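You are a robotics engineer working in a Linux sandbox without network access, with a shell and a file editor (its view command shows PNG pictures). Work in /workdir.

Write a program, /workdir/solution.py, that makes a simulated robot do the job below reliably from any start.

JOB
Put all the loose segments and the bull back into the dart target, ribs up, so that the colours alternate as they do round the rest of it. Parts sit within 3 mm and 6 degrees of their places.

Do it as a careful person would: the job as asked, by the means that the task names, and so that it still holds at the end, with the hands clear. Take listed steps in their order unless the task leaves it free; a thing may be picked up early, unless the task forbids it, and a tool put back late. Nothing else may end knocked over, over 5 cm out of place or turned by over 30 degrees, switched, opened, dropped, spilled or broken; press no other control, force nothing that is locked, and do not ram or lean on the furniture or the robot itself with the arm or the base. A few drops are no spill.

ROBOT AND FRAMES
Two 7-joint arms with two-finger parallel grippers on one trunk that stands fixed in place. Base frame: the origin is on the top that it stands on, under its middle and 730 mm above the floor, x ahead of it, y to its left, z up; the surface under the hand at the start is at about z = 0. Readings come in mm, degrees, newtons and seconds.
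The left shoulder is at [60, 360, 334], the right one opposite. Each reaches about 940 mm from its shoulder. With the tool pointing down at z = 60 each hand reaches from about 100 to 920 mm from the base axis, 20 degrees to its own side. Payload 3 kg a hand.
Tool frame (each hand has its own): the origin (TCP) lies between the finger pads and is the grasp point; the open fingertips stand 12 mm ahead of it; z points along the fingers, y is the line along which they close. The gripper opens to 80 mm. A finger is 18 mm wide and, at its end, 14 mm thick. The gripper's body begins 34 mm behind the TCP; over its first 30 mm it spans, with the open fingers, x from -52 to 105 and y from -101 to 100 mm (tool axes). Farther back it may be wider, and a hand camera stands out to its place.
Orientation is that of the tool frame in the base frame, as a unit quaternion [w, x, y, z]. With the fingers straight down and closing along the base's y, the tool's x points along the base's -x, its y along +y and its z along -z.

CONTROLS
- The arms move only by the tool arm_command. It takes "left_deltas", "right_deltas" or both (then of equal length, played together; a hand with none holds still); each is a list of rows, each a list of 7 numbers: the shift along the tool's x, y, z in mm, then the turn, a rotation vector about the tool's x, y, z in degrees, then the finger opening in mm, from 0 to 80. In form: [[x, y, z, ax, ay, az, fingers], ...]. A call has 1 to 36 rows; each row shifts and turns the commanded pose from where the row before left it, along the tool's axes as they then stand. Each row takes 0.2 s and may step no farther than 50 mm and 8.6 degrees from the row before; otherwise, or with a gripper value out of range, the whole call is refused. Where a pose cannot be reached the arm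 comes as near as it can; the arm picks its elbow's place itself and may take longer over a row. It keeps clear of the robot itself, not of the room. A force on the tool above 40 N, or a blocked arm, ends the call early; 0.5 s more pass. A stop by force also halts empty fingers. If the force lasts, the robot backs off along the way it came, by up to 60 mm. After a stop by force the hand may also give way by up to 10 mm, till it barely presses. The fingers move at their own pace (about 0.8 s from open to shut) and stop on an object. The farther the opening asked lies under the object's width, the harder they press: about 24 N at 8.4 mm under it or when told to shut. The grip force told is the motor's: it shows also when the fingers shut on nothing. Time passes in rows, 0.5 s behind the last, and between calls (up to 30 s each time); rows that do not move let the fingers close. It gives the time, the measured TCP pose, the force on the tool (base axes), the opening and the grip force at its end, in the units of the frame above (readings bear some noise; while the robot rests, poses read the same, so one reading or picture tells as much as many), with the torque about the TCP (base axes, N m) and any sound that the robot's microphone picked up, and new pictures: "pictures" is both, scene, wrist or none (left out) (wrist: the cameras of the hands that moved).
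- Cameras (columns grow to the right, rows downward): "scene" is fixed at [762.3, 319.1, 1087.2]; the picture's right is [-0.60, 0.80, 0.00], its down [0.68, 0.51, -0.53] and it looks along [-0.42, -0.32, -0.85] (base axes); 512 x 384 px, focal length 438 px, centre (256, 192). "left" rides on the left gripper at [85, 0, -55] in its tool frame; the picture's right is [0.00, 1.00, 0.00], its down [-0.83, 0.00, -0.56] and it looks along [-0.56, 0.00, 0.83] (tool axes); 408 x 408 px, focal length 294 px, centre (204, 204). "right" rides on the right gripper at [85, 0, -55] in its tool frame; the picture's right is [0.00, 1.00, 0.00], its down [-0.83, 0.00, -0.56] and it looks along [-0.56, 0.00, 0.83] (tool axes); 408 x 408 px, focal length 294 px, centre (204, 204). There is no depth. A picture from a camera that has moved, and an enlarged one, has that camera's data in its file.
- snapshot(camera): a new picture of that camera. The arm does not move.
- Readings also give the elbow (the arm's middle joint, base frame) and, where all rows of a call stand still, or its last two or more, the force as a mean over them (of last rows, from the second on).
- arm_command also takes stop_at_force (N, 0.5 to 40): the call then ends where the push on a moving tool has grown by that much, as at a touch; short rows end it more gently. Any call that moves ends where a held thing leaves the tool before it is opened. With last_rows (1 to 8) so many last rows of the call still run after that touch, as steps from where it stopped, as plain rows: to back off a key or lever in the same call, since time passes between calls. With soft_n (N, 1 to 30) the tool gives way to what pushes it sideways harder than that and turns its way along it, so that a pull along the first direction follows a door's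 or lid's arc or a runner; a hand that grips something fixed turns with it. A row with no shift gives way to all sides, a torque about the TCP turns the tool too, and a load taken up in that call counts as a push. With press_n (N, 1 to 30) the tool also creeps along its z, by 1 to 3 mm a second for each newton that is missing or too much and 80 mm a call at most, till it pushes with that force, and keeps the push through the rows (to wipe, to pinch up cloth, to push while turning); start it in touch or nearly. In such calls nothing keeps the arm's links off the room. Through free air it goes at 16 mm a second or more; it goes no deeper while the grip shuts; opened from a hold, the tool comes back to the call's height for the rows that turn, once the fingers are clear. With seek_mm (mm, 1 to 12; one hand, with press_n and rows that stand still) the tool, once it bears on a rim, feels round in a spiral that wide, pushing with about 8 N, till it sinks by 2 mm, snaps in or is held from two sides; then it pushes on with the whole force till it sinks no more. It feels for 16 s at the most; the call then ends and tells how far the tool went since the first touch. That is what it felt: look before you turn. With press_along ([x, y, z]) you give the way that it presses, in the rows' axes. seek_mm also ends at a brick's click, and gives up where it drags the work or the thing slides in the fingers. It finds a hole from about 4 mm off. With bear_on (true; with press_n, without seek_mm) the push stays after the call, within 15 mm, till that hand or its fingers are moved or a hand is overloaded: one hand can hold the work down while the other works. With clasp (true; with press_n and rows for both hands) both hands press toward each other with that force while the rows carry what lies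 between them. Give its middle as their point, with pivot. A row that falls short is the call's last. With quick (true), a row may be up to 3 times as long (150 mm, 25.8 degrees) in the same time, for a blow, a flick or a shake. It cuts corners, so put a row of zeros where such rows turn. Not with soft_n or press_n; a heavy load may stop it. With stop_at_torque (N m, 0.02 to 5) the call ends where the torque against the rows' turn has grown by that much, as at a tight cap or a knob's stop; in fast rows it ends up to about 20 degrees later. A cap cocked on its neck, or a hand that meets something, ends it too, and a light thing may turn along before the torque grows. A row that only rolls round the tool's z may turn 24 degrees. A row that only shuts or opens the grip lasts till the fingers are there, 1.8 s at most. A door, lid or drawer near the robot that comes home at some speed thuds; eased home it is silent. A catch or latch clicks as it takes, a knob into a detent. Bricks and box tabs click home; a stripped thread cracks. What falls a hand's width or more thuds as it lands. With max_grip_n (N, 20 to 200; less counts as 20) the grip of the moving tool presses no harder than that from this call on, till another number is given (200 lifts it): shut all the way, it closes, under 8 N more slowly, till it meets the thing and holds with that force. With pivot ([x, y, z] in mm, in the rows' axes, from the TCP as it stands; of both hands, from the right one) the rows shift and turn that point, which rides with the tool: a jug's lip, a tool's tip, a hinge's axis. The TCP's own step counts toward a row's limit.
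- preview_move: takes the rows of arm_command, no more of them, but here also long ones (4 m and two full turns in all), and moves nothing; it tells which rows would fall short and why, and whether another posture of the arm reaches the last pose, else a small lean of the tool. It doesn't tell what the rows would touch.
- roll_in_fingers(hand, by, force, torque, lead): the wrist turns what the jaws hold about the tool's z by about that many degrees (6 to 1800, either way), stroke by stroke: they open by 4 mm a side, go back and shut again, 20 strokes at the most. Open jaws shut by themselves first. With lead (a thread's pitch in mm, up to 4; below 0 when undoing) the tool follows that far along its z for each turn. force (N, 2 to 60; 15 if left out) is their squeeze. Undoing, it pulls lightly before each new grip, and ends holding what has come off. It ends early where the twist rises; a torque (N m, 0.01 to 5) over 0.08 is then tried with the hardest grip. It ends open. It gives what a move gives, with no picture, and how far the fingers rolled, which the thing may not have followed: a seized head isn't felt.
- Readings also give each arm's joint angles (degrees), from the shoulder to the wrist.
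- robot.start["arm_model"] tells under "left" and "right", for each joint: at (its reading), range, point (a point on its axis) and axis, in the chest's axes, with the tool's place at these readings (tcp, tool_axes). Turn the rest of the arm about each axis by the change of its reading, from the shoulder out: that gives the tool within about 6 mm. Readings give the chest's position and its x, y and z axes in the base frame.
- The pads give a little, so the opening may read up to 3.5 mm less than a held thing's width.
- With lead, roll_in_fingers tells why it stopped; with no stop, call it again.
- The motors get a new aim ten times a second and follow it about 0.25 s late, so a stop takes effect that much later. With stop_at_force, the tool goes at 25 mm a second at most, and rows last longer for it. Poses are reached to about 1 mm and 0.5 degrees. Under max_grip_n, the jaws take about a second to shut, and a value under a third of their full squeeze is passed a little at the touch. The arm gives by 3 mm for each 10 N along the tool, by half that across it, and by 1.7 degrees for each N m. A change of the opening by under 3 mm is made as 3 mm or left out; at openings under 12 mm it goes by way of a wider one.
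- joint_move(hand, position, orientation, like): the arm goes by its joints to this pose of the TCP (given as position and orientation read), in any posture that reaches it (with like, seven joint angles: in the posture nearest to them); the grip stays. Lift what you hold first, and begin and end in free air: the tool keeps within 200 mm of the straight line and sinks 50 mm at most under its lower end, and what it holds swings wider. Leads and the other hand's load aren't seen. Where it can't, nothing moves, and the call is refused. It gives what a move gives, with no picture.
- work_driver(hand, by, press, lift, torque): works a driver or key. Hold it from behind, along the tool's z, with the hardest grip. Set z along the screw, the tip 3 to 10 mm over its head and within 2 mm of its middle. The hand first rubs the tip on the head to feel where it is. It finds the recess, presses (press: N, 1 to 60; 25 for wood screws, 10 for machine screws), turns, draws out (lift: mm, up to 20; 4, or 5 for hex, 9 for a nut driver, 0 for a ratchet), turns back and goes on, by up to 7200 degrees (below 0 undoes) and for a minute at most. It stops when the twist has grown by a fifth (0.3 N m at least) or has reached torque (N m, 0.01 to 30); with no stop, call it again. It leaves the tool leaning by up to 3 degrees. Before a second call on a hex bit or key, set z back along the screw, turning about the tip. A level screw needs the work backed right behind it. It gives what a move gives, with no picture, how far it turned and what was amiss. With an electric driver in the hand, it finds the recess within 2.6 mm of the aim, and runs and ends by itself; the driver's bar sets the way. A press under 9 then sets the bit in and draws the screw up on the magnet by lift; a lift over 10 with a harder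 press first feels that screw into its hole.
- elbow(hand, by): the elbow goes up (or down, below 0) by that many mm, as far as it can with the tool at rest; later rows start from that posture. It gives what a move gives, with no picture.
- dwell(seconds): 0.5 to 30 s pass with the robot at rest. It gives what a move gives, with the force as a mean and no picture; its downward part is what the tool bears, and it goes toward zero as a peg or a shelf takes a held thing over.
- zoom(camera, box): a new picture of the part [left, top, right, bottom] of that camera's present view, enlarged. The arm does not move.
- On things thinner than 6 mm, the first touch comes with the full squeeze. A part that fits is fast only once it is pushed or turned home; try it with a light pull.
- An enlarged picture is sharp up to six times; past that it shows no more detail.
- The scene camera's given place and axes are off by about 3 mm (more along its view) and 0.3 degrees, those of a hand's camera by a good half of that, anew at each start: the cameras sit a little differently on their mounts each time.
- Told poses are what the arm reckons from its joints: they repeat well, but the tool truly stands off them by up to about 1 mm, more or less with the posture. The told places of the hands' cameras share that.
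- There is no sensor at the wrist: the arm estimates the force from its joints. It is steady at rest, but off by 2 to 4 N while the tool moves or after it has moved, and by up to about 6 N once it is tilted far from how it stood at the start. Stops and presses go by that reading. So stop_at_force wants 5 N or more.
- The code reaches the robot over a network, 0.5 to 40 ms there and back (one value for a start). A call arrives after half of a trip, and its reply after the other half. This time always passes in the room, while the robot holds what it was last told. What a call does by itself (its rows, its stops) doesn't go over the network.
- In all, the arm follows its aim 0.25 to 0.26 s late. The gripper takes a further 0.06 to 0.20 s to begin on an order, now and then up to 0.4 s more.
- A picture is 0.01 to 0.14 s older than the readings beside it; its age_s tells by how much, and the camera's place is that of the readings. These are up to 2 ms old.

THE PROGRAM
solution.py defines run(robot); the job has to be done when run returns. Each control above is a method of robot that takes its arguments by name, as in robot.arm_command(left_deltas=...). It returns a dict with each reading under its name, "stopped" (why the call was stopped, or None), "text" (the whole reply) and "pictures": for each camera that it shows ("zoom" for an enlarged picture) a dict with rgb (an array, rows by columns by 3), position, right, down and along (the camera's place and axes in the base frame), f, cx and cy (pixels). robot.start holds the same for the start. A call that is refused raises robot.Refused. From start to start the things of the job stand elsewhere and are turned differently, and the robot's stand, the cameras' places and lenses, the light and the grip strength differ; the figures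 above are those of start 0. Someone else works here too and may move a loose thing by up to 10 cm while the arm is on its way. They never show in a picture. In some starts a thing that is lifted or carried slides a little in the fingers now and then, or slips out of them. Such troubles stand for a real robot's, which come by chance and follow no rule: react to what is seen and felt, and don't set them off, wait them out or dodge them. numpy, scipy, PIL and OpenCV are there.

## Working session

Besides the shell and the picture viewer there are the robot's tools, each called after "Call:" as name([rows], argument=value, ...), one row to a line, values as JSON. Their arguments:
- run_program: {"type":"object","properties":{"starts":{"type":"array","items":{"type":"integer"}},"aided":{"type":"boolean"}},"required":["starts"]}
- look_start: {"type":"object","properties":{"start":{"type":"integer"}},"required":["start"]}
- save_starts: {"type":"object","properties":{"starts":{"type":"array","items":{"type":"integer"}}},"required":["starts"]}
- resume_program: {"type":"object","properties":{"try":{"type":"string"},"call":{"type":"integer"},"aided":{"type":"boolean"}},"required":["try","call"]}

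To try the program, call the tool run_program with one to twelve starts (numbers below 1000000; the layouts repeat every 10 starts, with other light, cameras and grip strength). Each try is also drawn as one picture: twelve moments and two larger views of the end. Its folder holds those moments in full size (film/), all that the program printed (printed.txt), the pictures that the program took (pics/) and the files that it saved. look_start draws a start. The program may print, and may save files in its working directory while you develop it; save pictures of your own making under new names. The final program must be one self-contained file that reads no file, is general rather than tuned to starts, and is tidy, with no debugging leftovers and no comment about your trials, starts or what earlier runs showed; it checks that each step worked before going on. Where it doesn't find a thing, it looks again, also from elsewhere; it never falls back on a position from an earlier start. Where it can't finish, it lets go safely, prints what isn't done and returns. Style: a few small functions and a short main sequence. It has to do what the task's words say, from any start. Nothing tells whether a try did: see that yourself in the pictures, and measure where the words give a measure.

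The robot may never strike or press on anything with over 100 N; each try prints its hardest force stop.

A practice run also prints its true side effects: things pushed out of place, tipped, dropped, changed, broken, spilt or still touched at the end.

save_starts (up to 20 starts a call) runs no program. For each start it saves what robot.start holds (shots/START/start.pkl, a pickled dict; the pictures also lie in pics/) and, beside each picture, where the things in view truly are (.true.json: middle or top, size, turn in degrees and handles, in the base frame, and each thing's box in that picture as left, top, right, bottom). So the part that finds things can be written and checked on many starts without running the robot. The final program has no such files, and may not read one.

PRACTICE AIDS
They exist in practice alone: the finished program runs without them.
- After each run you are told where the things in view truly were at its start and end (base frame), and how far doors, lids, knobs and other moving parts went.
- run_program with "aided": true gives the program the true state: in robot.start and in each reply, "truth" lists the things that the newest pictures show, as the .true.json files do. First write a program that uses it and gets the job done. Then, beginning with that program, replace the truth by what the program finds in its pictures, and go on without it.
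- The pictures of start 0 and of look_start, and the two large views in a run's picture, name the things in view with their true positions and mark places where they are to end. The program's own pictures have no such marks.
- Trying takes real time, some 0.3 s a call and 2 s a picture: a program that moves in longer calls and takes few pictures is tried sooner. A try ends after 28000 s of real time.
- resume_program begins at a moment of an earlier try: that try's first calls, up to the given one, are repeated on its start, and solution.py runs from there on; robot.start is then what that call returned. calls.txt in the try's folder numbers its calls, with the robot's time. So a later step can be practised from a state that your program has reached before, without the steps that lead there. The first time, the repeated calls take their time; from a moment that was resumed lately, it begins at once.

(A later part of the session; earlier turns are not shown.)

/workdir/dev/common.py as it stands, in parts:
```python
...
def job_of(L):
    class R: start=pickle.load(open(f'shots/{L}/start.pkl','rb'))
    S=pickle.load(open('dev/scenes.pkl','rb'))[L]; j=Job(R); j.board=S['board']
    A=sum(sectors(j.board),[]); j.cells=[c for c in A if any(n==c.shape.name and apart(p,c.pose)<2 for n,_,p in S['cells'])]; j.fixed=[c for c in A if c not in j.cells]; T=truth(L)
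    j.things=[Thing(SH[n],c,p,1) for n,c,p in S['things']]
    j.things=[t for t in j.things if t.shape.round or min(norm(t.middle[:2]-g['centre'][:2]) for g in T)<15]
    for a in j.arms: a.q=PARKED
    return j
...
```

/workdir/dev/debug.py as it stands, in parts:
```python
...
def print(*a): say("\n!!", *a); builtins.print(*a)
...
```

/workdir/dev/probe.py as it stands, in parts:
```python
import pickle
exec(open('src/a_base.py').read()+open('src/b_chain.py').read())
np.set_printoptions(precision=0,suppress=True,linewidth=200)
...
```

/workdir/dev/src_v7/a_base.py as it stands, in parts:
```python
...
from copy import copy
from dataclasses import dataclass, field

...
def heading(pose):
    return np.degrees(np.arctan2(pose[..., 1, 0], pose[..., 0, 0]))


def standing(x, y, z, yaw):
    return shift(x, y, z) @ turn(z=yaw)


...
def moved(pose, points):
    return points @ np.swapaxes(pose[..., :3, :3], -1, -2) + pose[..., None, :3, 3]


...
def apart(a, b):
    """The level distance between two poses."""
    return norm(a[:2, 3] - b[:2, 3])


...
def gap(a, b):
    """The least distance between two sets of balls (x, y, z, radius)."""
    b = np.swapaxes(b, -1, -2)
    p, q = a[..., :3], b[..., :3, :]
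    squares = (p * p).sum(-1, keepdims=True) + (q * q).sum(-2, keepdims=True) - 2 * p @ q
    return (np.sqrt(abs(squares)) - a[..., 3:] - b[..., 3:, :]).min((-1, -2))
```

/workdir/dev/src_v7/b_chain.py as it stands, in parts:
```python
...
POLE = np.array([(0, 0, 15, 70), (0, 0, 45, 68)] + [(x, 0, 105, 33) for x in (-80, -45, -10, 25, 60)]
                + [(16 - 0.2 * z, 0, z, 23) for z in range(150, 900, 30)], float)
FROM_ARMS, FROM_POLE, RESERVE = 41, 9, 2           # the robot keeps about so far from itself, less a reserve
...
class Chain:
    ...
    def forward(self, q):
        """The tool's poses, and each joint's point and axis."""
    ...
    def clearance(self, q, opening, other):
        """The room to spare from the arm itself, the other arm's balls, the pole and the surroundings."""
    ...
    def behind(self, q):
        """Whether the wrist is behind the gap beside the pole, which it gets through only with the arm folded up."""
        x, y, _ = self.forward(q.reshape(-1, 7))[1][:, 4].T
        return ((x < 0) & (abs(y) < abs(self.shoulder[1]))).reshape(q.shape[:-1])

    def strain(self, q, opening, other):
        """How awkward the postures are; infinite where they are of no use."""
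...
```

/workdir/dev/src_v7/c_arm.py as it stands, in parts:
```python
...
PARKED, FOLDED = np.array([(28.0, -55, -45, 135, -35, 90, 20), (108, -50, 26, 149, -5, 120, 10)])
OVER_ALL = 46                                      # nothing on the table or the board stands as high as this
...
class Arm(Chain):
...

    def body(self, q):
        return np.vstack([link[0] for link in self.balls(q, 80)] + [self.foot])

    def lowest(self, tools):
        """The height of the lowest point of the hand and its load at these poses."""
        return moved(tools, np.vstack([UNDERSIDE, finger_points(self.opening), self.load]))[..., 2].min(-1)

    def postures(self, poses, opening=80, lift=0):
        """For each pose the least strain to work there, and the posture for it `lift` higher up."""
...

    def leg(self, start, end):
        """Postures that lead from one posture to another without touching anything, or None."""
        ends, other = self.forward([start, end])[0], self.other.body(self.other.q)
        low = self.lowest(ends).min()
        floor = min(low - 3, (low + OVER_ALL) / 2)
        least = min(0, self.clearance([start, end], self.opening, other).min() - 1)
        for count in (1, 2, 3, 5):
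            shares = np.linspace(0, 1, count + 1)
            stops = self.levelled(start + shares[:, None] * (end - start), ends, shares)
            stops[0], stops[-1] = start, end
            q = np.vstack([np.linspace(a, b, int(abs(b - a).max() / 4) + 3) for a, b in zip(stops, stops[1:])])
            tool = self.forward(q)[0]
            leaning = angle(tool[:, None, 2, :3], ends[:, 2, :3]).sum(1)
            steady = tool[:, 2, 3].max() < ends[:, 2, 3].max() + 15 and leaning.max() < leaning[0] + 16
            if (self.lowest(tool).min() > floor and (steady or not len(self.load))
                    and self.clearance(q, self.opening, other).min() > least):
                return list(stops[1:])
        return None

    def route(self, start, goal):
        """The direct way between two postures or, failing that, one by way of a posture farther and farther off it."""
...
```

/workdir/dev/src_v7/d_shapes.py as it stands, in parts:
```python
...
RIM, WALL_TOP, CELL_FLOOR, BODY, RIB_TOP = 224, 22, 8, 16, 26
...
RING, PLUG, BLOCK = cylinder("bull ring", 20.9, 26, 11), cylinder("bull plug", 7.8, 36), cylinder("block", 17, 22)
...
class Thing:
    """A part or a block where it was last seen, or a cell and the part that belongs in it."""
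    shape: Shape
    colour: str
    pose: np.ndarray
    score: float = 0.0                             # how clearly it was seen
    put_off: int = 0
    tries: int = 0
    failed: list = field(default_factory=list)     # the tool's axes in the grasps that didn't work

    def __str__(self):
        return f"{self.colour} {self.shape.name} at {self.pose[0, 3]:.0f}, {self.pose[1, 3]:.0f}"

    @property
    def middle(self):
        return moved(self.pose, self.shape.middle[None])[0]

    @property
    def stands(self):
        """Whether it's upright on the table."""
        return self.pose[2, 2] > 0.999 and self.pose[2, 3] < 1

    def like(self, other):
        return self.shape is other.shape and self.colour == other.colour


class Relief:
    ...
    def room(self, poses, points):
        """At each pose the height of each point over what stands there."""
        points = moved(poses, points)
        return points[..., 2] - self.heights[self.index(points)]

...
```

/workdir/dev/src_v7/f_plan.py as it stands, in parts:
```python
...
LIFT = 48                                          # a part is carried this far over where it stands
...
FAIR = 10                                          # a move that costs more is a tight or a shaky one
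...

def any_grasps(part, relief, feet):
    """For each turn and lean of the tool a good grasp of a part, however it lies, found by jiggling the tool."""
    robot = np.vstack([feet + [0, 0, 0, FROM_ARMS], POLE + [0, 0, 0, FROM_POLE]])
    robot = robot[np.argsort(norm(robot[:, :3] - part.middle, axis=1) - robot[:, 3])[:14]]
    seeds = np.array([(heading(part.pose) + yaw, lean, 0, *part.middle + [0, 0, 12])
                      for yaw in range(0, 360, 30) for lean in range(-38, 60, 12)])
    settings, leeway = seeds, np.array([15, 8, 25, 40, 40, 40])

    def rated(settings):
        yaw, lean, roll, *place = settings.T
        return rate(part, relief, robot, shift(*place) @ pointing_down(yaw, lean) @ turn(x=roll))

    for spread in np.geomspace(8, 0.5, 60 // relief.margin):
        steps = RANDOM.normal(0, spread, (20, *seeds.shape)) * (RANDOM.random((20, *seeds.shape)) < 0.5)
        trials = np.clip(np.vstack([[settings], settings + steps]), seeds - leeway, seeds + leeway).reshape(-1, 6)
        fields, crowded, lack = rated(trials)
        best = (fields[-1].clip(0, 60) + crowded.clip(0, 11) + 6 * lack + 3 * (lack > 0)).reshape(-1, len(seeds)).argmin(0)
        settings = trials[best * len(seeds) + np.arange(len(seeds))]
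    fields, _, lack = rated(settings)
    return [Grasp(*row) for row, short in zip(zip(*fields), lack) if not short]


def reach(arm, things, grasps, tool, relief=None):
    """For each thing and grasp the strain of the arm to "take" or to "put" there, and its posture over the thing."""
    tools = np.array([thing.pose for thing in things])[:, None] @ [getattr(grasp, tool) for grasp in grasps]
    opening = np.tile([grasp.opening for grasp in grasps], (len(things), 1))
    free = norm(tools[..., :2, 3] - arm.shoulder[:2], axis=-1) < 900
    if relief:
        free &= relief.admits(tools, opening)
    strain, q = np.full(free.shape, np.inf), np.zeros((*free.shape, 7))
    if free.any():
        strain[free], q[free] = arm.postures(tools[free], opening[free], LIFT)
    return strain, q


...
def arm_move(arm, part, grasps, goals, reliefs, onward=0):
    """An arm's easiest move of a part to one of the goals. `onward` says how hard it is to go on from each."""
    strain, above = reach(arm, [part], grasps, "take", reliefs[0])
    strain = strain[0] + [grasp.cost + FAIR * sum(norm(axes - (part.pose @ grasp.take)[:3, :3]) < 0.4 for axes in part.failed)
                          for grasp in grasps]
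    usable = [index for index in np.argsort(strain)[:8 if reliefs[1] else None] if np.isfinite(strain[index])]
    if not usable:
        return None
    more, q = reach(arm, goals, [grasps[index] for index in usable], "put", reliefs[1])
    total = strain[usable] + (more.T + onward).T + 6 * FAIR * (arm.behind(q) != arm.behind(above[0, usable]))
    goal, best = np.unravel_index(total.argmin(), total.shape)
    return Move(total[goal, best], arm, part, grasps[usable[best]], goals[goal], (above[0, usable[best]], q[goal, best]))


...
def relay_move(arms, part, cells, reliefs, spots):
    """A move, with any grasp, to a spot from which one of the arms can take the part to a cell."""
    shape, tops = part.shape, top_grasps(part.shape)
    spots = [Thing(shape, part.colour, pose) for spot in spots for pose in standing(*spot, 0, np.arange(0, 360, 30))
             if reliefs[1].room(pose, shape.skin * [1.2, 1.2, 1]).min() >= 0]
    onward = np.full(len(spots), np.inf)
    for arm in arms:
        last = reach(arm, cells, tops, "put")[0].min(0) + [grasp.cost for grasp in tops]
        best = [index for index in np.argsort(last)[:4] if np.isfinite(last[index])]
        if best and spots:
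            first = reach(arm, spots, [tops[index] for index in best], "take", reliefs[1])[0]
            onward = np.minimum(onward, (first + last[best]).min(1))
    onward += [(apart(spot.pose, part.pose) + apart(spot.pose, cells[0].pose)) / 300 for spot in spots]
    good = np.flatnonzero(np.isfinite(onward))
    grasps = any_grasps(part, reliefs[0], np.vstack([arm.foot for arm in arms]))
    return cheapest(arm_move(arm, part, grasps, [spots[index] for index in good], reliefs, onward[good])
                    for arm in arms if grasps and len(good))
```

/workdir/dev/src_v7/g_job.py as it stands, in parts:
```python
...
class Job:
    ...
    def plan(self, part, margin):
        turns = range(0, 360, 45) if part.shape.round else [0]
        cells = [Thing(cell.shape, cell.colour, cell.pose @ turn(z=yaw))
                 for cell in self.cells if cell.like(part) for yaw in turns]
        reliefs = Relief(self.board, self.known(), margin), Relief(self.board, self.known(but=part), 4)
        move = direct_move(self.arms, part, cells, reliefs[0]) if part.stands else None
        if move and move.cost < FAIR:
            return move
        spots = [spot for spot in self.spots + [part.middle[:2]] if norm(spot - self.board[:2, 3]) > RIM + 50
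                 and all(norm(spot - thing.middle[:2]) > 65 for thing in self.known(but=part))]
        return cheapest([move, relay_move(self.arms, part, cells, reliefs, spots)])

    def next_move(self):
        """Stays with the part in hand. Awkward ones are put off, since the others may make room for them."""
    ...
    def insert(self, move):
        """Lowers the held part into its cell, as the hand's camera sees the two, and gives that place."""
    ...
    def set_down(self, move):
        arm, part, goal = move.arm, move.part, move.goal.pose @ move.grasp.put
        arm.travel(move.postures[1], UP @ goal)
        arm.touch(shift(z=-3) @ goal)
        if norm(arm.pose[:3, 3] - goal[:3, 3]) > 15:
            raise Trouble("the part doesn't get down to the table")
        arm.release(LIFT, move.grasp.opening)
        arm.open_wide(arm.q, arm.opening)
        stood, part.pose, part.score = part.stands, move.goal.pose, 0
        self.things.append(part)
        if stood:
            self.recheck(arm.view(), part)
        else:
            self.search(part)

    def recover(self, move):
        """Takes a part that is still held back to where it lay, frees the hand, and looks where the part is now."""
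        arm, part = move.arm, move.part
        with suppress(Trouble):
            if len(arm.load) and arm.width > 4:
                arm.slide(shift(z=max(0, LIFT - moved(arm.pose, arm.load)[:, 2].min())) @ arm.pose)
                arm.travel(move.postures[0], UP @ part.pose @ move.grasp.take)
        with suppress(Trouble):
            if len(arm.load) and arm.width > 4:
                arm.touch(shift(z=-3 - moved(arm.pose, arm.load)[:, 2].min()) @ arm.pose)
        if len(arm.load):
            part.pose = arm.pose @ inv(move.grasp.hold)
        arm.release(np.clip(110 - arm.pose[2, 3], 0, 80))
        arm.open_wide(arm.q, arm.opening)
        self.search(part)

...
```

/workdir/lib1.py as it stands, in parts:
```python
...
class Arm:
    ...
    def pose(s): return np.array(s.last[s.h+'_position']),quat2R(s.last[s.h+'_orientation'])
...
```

View /workdir/pics/a.png

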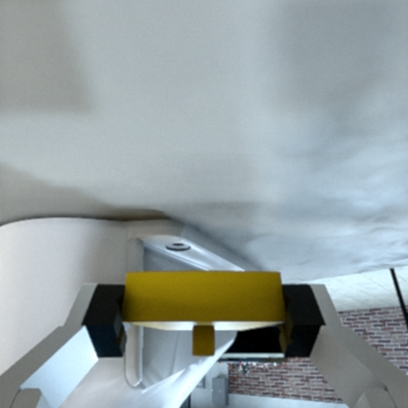

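```bash
cd /workdir; python - <<'EOF'
def sub(path, old, new):
    s = open(path).read(); assert s.count(old) == 1, (path, old, s.count(old)); open(path, "w").write(s.replace(old, new))
sub("src/a_base.py", ".min((-1, -2))", ".min((-1, -2), initial=np.inf)")
sub("src/c_arm.py", '''    def leg(self, start, end):
        """Postures that lead from one posture to another without touching anything, or None."""
        ends, other = self.forward([start, end])[0], self.other.body(self.other.q)
        low = self.lowest(ends).min()
        floor = min(low - 3, (low + OVER_ALL) / 2)
        least = min(0, self.clearance([start, end], self.opening, other).min() - 1)
''', '''    def spare(self, q):
        """The least room to spare in these postures: that of the arm, and that of its load from the feet and the pole."""
        load = np.insert(moved(self.forward(q)[0], self.load).reshape(-1, 3), 3, 10, axis=1)
        return np.array([self.clearance(q, self.opening, self.other.body(self.other.q)).min(),
                         gap(load, self.fixtures)])

    def leg(self, start, end):
        """Postures that lead from one posture to another without touching anything, or None."""
        ends = self.forward([start, end])[0]
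        low = self.lowest(ends).min()
        floor, least = min(low - 3, (low + OVER_ALL) / 2), np.minimum(0, self.spare([start, end]) - 1)
''')
sub("src/c_arm.py", '''            if (self.lowest(tool).min() > floor and (steady or not len(self.load))
                    and self.clearance(q, self.opening, other).min() > least):
''', '''            if self.lowest(tool).min() > floor and (steady or not len(self.load)) and (self.spare(q) > least).all():
''')
sub("src/c_arm.py", '''    def body(self, q):
''', '''    @property
    def fixtures(self):
        """The balls round both arms' feet and the pole, with the room that these need."""
        return np.vstack([np.vstack([self.foot, self.other.foot]) + [0, 0, 0, FROM_ARMS], POLE + [0, 0, 0, FROM_POLE]])

    def body(self, q):
''')
sub("src/c_arm.py", '''        return np.array([self.clearance(q, self.opening, self.other.body(self.other.q)).min(),
                         gap(load, self.fixtures)])
''', '''        return np.array([self.clearance(q, self.opening, self.other.body(self.other.q)).min(), gap(load, self.fixtures)])
''')
sub("src/f_plan.py", '''def any_grasps(part, relief, feet):
    """For each turn and lean of the tool a good grasp of a part, however it lies, found by jiggling the tool."""
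    robot = np.vstack([feet + [0, 0, 0, FROM_ARMS], POLE + [0, 0, 0, FROM_POLE]])
    robot = robot[np.argsort(norm(robot[:, :3] - part.middle, axis=1) - robot[:, 3])[:14]]
''', '''def any_grasps(part, relief, fixtures):
    """For each turn and lean of the tool a good grasp of a part, however it lies, found by jiggling the tool."""
    robot = fixtures[np.argsort(norm(fixtures[:, :3] - part.middle, axis=1) - fixtures[:, 3])[:14]]
''')
sub("src/f_plan.py", "any_grasps(part, reliefs[0], np.vstack([arm.foot for arm in arms]))", "any_grasps(part, reliefs[0], arms[0].fixtures)")
sub("src/f_plan.py", '''        strain[free], q[free] = arm.postures(tools[free], opening[free], LIFT)
    return strain, q
''', '''        strain[free], q[free] = arm.postures(tools[free], opening[free], LIFT)
    return strain + FAIR * sum(norm(tools[..., :3, :3] - axes, axis=(2, 3)) < 0.4 for axes in things[0].failed), q
''')
sub("src/f_plan.py", '''    strain = strain[0] + [grasp.cost + FAIR * sum(norm(axes - (part.pose @ grasp.take)[:3, :3]) < 0.4 for axes in part.failed)
                          for grasp in grasps]
''', '''    strain = strain[0] + [grasp.cost for grasp in grasps]
''')
sub("src/f_plan.py", '''    spots = [Thing(shape, part.colour, pose) for spot in spots for pose in standing(*spot, 0, np.arange(0, 360, 30))
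             if reliefs[1].room(pose, shape.skin * [1.2, 1.2, 1]).min() >= 0]
''', '''    spots = [replace(part, pose=pose) for spot in spots for pose in standing(*spot, 0, np.arange(0, 360, 30))
             if reliefs[1].room(pose, shape.skin * [1.2, 1.2, 1]).min() >= 0
             and gap(np.insert(moved(pose, shape.corners[0]), 3, 10, axis=1), arms[0].fixtures) > 0]
''')
sub("src/a_base.py", "import dataclass, field", "import dataclass, field, replace")
sub("src/d_shapes.py", '''    tries: int = 0
''', '''    tries: int = 0
    relayed: bool = False                          # whether it was just set down to be taken anew
''')
sub("src/g_job.py", "        if move and move.cost < FAIR:\n", "        if move and (move.cost < FAIR or part.relayed):\n")
sub("src/g_job.py", "goal[:3, 3]) > 15:", "goal[:3, 3]) > RIB_TOP:")
sub("src/g_job.py", "        stood, part.pose, part.score = part.stands, move.goal.pose, 0\n", "        stood, part.pose, part.score, part.relayed = part.stands, move.goal.pose, 0, True\n")
sub("src/g_job.py", "        arm, part = move.arm, move.part\n        with suppress(Trouble):\n            if len(arm.load) and arm.width > 4:\n                arm.slide", "        arm, part, move.part.relayed = move.arm, move.part, False\n        with suppress(Trouble):\n            if len(arm.load) and arm.width > 4:\n                arm.slide")
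EOF
awk 'length > 126 {print FILENAME": "FNR": "length}' src/*.py; sed -n '/^def job_of/,$p' dev/common.py | tail -n +5; cat dev/plan.py | head -30
```

```text
    j.things=[Thing(SH[n],c,p,1) for n,c,p in S['things']]
    j.things=[t for t in j.things if t.shape.round or min(norm(t.middle[:2]-g['centre'][:2]) for g in T)<15]
    for a in j.arms: a.q=PARKED
    return j
def case(I):
    views=[view_of(e) for e in I['entries']]
    known=[Thing(SH[n],c,p) for k in ('fixed','filled','things') for n,c,p in I['known'][k]]
    return views,known,SH[I['shape']]
def crop(v,im,point,half=60,size=270,pts=None):
    s=v.f/v.depth(point); c=v.project(point); k=size/(2*half*s)
    M=np.array([[k,0,size/2-k*c[0]],[0,k,size/2-k*c[1]]]); o=cv2.warpAffine(im,M,(size,size),flags=cv2.INTER_CUBIC)
    if pts is not None:
        for u in v.project(pts)@M[:,:2].T+M[:,2]: cv2.circle(o,tuple(np.round(u).astype(int).tolist()),0,(255,0,255),-1)
    return o
def bright(v): return np.uint8(255*np.clip(v.rgb/max(60,np.percentile(v.rgb,95)),0,1)**.6)
exec(open('dev/common.py').read())
def desc(m):
    t=m.part.pose@m.grasp.take; u=m.goal.pose@m.grasp.put; ln=lambda t:round(np.degrees(np.arcsin(t[2,0])))
    return f'{m.part} {m.arm.name[0]} y{heading(t)-heading(m.part.pose):.0f} l{ln(t)}>{ln(u)} r{np.degrees(np.arcsin(t[2,1])):.0f} z{t[2,3]:.0f} w{m.grasp.width:.0f}/{m.grasp.opening:.0f} c{m.grasp.cost:.0f}/{m.cost:.0f}'
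for L in map(int,sys.argv[1:]):
    j=job_of(L); t0=time.time(); out=[]
    for _ in range(60):
        m=j.next_move()
        if not m: break
        relay=apart(m.goal.pose,j.board)>RIM
        if m.cost>11: out.append(desc(m)+'R'*int(relay))
        j.spots.append(m.part.middle[:2])
        if relay: m.part.pose=m.goal.pose
        else: j.things.remove(m.part); c=[c for c in j.cells if c.like(m.part) and apart(c.pose,m.goal.pose)<1][0]; j.cells.remove(c); j.filled.append(c)
    print(L,'moves',_,'%.0fs'%(time.time()-t0),'LEFT',[f'{t} {heading(t.pose):.0f}' for t in j.things if t.shape is not BLOCK],'\n    ',out,flush=True)
```

```bash
cd /workdir; cat > dev/plan2.py <<'EOF'
exec(open('dev/common.py').read())
def desc(m):
    t=m.part.pose@m.grasp.take; u=m.goal.pose@m.grasp.put; ln=lambda t:round(np.degrees(np.arcsin(t[2,0])))
    return f'{m.part} {m.arm.name[0]} y{(heading(t)-heading(m.part.pose))%360:.0f} l{ln(t)}>{ln(u)} w{m.grasp.width:.0f} c{m.cost:.0f}'
def play(j,failing=0,rng=None):
    out=[]; n=0
    for n in range(150):
        m=j.next_move()
        if not m: break
        relay=apart(m.goal.pose,j.board)>RIM; a=m.arm
        a.opening=0; a.load=moved(inv(m.grasp.hold),np.vstack(m.part.shape.corners)); t0=time.time(); ok=True
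        try:
            stops=[m.postures[0]]
            for g in [m.postures[1]] if a.behind(m.postures[1])==a.behind(m.postures[0]) else [FOLDED,m.postures[1]]: stops+=a.route(stops[-1],g)
            q=np.vstack([np.linspace(x,y,30) for x,y in zip(stops,stops[1:])]); s=a.spare(q)[1]+10
            if s<10 or time.time()-t0>3: out.append(f'{desc(m)} gap{a.spare(q[:1])[1]+10:.0f}>{s:.0f} stops{len(stops)} top{a.forward(q)[0][:,2,3].max():.0f} {time.time()-t0:.1f}s')
        except Trouble: out.append('NOWAY '+desc(m)); ok=False
        a.load=a.load[:0]; a.opening=80
        j.spots.append(m.part.middle[:2])
        if not ok or (failing and rng.random()<failing):
            m.part.failed.append((m.part.pose@m.grasp.take)[:3,:3]); m.part.relayed=False
        elif relay: m.part.pose=m.goal.pose; m.part.relayed=True
        else: j.things.remove(m.part); c=[c for c in j.cells if c.like(m.part) and apart(c.pose,m.goal.pose)<1][0]; j.cells.remove(c); j.filled.append(c)
    return n,out
if __name__=='__main__':
  for L in map(int,sys.argv[2:]):
    j=job_of(L); t0=time.time(); parts=list(j.things); n,out=play(j,float(sys.argv[1]),np.random.default_rng(L))
    print(L,'moves',n,'maxtries',max(t.tries for t in parts),'%.0fs'%(time.time()-t0),'LEFT',[f'{t} {heading(t.pose):.0f}' for t in j.things if t.shape is not BLOCK],*out,sep=' | ',flush=True)
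EOF
export OMP_NUM_THREADS=1 OPENBLAS_NUM_THREADS=1; (timeout 560 python dev/plan2.py 0 0 1 2 3 4 > /tmp/p0.txt 2>&1 & timeout 560 python dev/plan2.py 0 5 6 7 8 9 > /tmp/p1.txt 2>&1; wait); cat /tmp/p0.txt /tmp/p1.txt
```

```text
0 | moves | 21 | maxtries | 2 | 26s | LEFT | []
1 | moves | 25 | maxtries | 2 | 60s | LEFT | [] | yellow wide segment at 20, 108 r y104 l-30>-30 w54 c17 gap5>4 stops3 top75 0.2s | red long ring segment at 95, -478 r y2 l58>58 w20 c19 gap1>1 stops3 top79 0.0s
2 | moves | 23 | maxtries | 2 | 40s | LEFT | []
3 | moves | 22 | maxtries | 2 | 46s | LEFT | []
4 | moves | 23 | maxtries | 2 | 47s | LEFT | []
5 | moves | 26 | maxtries | 2 | 85s | LEFT | [] | yellow wide segment at 181, -298 l y360 l-34>-34 w51 c8 gap-6>-6 stops2 top67 0.0s | black wide segment at -23, -216 r y270 l42>42 w53 c71 gap10>10 stops7 top413 1.9s | green long ring segment at 184, 390 l y89 l51>50 w8 c17 gap-6>-6 stops6 top81 0.0s
6 | moves | 22 | maxtries | 2 | 44s | LEFT | [] | black narrow segment at 215, 298 r y0 l-30>-30 w19 c5 gap6>6 stops3 top64 0.0s | red short ring segment at 176, -341 l y171 l-30>-30 w20 c22 gap0>0 stops6 top80 0.0s
7 | moves | 25 | maxtries | 2 | 65s | LEFT | [] | yellow wide segment at 59, 223 r y180 l50>50 w8 c11 gap-2>-2 stops5 top106 0.1s
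8 | moves | 23 | maxtries | 2 | 66s | LEFT | [] | yellow wide segment at 100, 238 r y270 l-22>-22 w53 c10 gap-8>-8 stops4 top80 0.2s | red long ring segment at 145, -448 r y90 l58>58 w8 c15 gap-3>-3 stops2 top79 0.0s
9 | moves | 23 | maxtries | 2 | 40s | LEFT | []
```

```bash
cd /workdir && ls && ls src dev && cat build.sh && wc -l src/* solution.py && md5sum solution.py dev/final_v7.py
```

```text
build.sh
dev
lib0.py
lib1.py
mont.py
montage.py
pics
runs
shots
solution.py
src
start0
dev:
bias.py
bias2.py
boardfit.py
boardfit2.py
closeid.py
coarse.py
common.py
crops.py
debug.py
digest.py
final_v7.py
finals.py
footfit.py
held.pkl
heldtest.py
inspects.pkl
kin.py
lasts.py
loc.py
locshow.py
loctest.py
mkheld.py
mkroutes.py
overlay.py
pads.py
pads2.py
plan.py
plan2.py
pockets.py
pole.py
pole2.py
probe.py
r2.py
reach.py
reach2.py
routes.py
routes1.pkl
routes2.pkl
routes3.pkl
routes4.pkl
scenes.pkl
scenes.py
shape.py
show.py
sightings.py
sightings_026.pkl
sightings_027.pkl
src_v1
src_v2
src_v3
src_v4
src_v5
src_v6
src_v7
survey.py
t.py
tight.py
votes.py

src:
a_base.py
b_chain.py
c_arm.py
d_shapes.py
e_vision.py
f_plan.py
g_job.py
#!/bin/bash
cd /workdir; if [ "$1" = final ]; then cat src/*.py > solution.py; else cat src/*.py dev/debug.py > solution.py; echo "$1" >> solution.py; fi; python -c "import ast;ast.parse(open('/workdir/solution.py').read())"; wc -l solution.py
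    83 src/a_base.py
   123 src/b_chain.py
   202 src/c_arm.py
   197 src/d_shapes.py
   355 src/e_vision.py
   158 src/f_plan.py
   313 src/g_job.py
  1423 solution.py
  2854 total
930d1fb9203d71b895fbc2db9e59626b  solution.py
930d1fb9203d71b895fbc2db9e59626b  dev/final_v7.py
```

```bash
cd /workdir && diff -ru dev/src_v7 src | grep -v '^Only'
```

```text
diff -ru dev/src_v7/a_base.py src/a_base.py
--- dev/src_v7/a_base.py	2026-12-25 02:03:54.957162994 +0000
+++ src/a_base.py	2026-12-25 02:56:47.457582409 +0000
@@ -4,7 +4,7 @@
 """
 from contextlib import suppress
 from copy import copy
-from dataclasses import dataclass, field
+from dataclasses import dataclass, field, replace
 
 import cv2
 import numpy as np
@@ -78,6 +78,6 @@
     b = np.swapaxes(b, -1, -2)
     p, q = a[..., :3], b[..., :3, :]
     squares = (p * p).sum(-1, keepdims=True) + (q * q).sum(-2, keepdims=True) - 2 * p @ q
-    return (np.sqrt(abs(squares)) - a[..., 3:] - b[..., 3:, :]).min((-1, -2))
+    return (np.sqrt(abs(squares)) - a[..., 3:] - b[..., 3:, :]).min((-1, -2), initial=np.inf)
 
 
diff -ru dev/src_v7/c_arm.py src/c_arm.py
--- dev/src_v7/c_arm.py	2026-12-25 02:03:54.956963554 +0000
+++ src/c_arm.py	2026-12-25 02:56:47.455327006 +0000
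@@ -80,6 +80,11 @@
         """Opens the fingers all the way if the robot's own body leaves room for that in this posture."""
         self.grip(80 if self.clearance(q, 80, self.other.body(PARKED))[0] > 0 else otherwise)
 
+    @property
+    def fixtures(self):
+        """The balls round both arms' feet and the pole, with the room that these need."""
+        return np.vstack([np.vstack([self.foot, self.other.foot]) + [0, 0, 0, FROM_ARMS], POLE + [0, 0, 0, FROM_POLE]])
+
     def body(self, q):
         return np.vstack([link[0] for link in self.balls(q, 80)] + [self.foot])
 
@@ -111,12 +116,16 @@
         tool[:, 2, 3] = wanted[:, 3] + rise
         return self.inverse(tool, q)[0]
 
+    def spare(self, q):
+        """The least room to spare in these postures: that of the arm, and that of its load from the feet and the pole."""
+        load = np.insert(moved(self.forward(q)[0], self.load).reshape(-1, 3), 3, 10, axis=1)
+        return np.array([self.clearance(q, self.opening, self.other.body(self.other.q)).min(), gap(load, self.fixtures)])
+
     def leg(self, start, end):
         """Postures that lead from one posture to another without touching anything, or None."""
-        ends, other = self.forward([start, end])[0], self.other.body(self.other.q)
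+        ends = self.forward([start, end])[0]
         low = self.lowest(ends).min()
-        floor = min(low - 3, (low + OVER_ALL) / 2)
-        least = min(0, self.clearance([start, end], self.opening, other).min() - 1)
+        floor, least = min(low - 3, (low + OVER_ALL) / 2), np.minimum(0, self.spare([start, end]) - 1)
         for count in (1, 2, 3, 5):
             shares = np.linspace(0, 1, count + 1)
             stops = self.levelled(start + shares[:, None] * (end - start), ends, shares)
@@ -125,8 +134,7 @@
             tool = self.forward(q)[0]
             leaning = angle(tool[:, None, 2, :3], ends[:, 2, :3]).sum(1)
             steady = tool[:, 2, 3].max() < ends[:, 2, 3].max() + 15 and leaning.max() < leaning[0] + 16
-            if (self.lowest(tool).min() > floor and (steady or not len(self.load))
-                    and self.clearance(q, self.opening, other).min() > least):
+            if self.lowest(tool).min() > floor and (steady or not len(self.load)) and (self.spare(q) > least).all():
                 return list(stops[1:])
         return None
 
diff -ru dev/src_v7/d_shapes.py src/d_shapes.py
--- dev/src_v7/d_shapes.py	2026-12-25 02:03:54.956860323 +0000
+++ src/d_shapes.py	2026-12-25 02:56:47.459182935 +0000
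@@ -149,6 +149,7 @@
     score: float = 0.0                             # how clearly it was seen
     put_off: int = 0
     tries: int = 0
+    relayed: bool = False                          # whether it was just set down to be taken anew
     failed: list = field(default_factory=list)     # the tool's axes in the grasps that didn't work
 
     def __str__(self):
diff -ru dev/src_v7/f_plan.py src/f_plan.py
--- dev/src_v7/f_plan.py	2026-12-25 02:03:54.957068352 +0000
+++ src/f_plan.py	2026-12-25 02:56:47.457244680 +0000
@@ -81,10 +81,9 @@
     return (takes, holds, puts, high - low, opening, cost), crowding(room), np.clip(lacks, 0, None).sum(0)
 
 
-def any_grasps(part, relief, feet):
+def any_grasps(part, relief, fixtures):
     """For each turn and lean of the tool a good grasp of a part, however it lies, found by jiggling the tool."""
-    robot = np.vstack([feet + [0, 0, 0, FROM_ARMS], POLE + [0, 0, 0, FROM_POLE]])
-    robot = robot[np.argsort(norm(robot[:, :3] - part.middle, axis=1) - robot[:, 3])[:14]]
+    robot = fixtures[np.argsort(norm(fixtures[:, :3] - part.middle, axis=1) - fixtures[:, 3])[:14]]
     seeds = np.array([(heading(part.pose) + yaw, lean, 0, *part.middle + [0, 0, 12])
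                       for yaw in range(0, 360, 30) for lean in range(-38, 60, 12)])
     settings, leeway = seeds, np.array([15, 8, 25, 40, 40, 40])
@@ -113,7 +112,7 @@
     strain, q = np.full(free.shape, np.inf), np.zeros((*free.shape, 7))
     if free.any():
         strain[free], q[free] = arm.postures(tools[free], opening[free], LIFT)
-    return strain, q
+    return strain + FAIR * sum(norm(tools[..., :3, :3] - axes, axis=(2, 3)) < 0.4 for axes in things[0].failed), q
 
 
 def cheapest(moves):
@@ -123,8 +122,7 @@
 def arm_move(arm, part, grasps, goals, reliefs, onward=0):
     """An arm's easiest move of a part to one of the goals. `onward` says how hard it is to go on from each."""
     strain, above = reach(arm, [part], grasps, "take", reliefs[0])
-    strain = strain[0] + [grasp.cost + FAIR * sum(norm(axes - (part.pose @ grasp.take)[:3, :3]) < 0.4 for axes in part.failed)
-                          for grasp in grasps]
+    strain = strain[0] + [grasp.cost for grasp in grasps]
     usable = [index for index in np.argsort(strain)[:8 if reliefs[1] else None] if np.isfinite(strain[index])]
     if not usable:
         return None
@@ -141,8 +139,9 @@
 def relay_move(arms, part, cells, reliefs, spots):
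     """A move, with any grasp, to a spot from which one of the arms can take the part to a cell."""
     shape, tops = part.shape, top_grasps(part.shape)
-    spots = [Thing(shape, part.colour, pose) for spot in spots for pose in standing(*spot, 0, np.arange(0, 360, 30))
-             if reliefs[1].room(pose, shape.skin * [1.2, 1.2, 1]).min() >= 0]
+    spots = [replace(part, pose=pose) for spot in spots for pose in standing(*spot, 0, np.arange(0, 360, 30))
+             if reliefs[1].room(pose, shape.skin * [1.2, 1.2, 1]).min() >= 0
+             and gap(np.insert(moved(pose, shape.corners[0]), 3, 10, axis=1), arms[0].fixtures) > 0]
     onward = np.full(len(spots), np.inf)
     for arm in arms:
         last = reach(arm, cells, tops, "put")[0].min(0) + [grasp.cost for grasp in tops]
@@ -152,7 +151,7 @@
             onward = np.minimum(onward, (first + last[best]).min(1))
     onward += [(apart(spot.pose, part.pose) + apart(spot.pose, cells[0].pose)) / 300 for spot in spots]
     good = np.flatnonzero(np.isfinite(onward))
-    grasps = any_grasps(part, reliefs[0], np.vstack([arm.foot for arm in arms]))
+    grasps = any_grasps(part, reliefs[0], arms[0].fixtures)
     return cheapest(arm_move(arm, part, grasps, [spots[index] for index in good], reliefs, onward[good])
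                     for arm in arms if grasps and len(good))
 
diff -ru dev/src_v7/g_job.py src/g_job.py
--- dev/src_v7/g_job.py	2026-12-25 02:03:54.957118571 +0000
+++ src/g_job.py	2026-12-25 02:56:47.460812672 +0000
@@ -149,7 +149,7 @@
                  for cell in self.cells if cell.like(part) for yaw in turns]
         reliefs = Relief(self.board, self.known(), margin), Relief(self.board, self.known(but=part), 4)
         move = direct_move(self.arms, part, cells, reliefs[0]) if part.stands else None
-        if move and move.cost < FAIR:
+        if move and (move.cost < FAIR or part.relayed):
             return move
         spots = [spot for spot in self.spots + [part.middle[:2]] if norm(spot - self.board[:2, 3]) > RIM + 50
                  and all(norm(spot - thing.middle[:2]) > 65 for thing in self.known(but=part))]
@@ -250,11 +250,11 @@
         arm, part, goal = move.arm, move.part, move.goal.pose @ move.grasp.put
         arm.travel(move.postures[1], UP @ goal)
         arm.touch(shift(z=-3) @ goal)
-        if norm(arm.pose[:3, 3] - goal[:3, 3]) > 15:
+        if norm(arm.pose[:3, 3] - goal[:3, 3]) > RIB_TOP:
             raise Trouble("the part doesn't get down to the table")
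         arm.release(LIFT, move.grasp.opening)
         arm.open_wide(arm.q, arm.opening)
-        stood, part.pose, part.score = part.stands, move.goal.pose, 0
+        stood, part.pose, part.score, part.relayed = part.stands, move.goal.pose, 0, True
         self.things.append(part)
         if stood:
             self.recheck(arm.view(), part)
@@ -263,7 +263,7 @@
 
     def recover(self, move):
         """Takes a part that is still held back to where it lay, frees the hand, and looks where the part is now."""
-        arm, part = move.arm, move.part
+        arm, part, move.part.relayed = move.arm, move.part, False
         with suppress(Trouble):
             if len(arm.load) and arm.width > 4:
                 arm.slide(shift(z=max(0, LIFT - moved(arm.pose, arm.load)[:, 2].min())) @ arm.pose)
```

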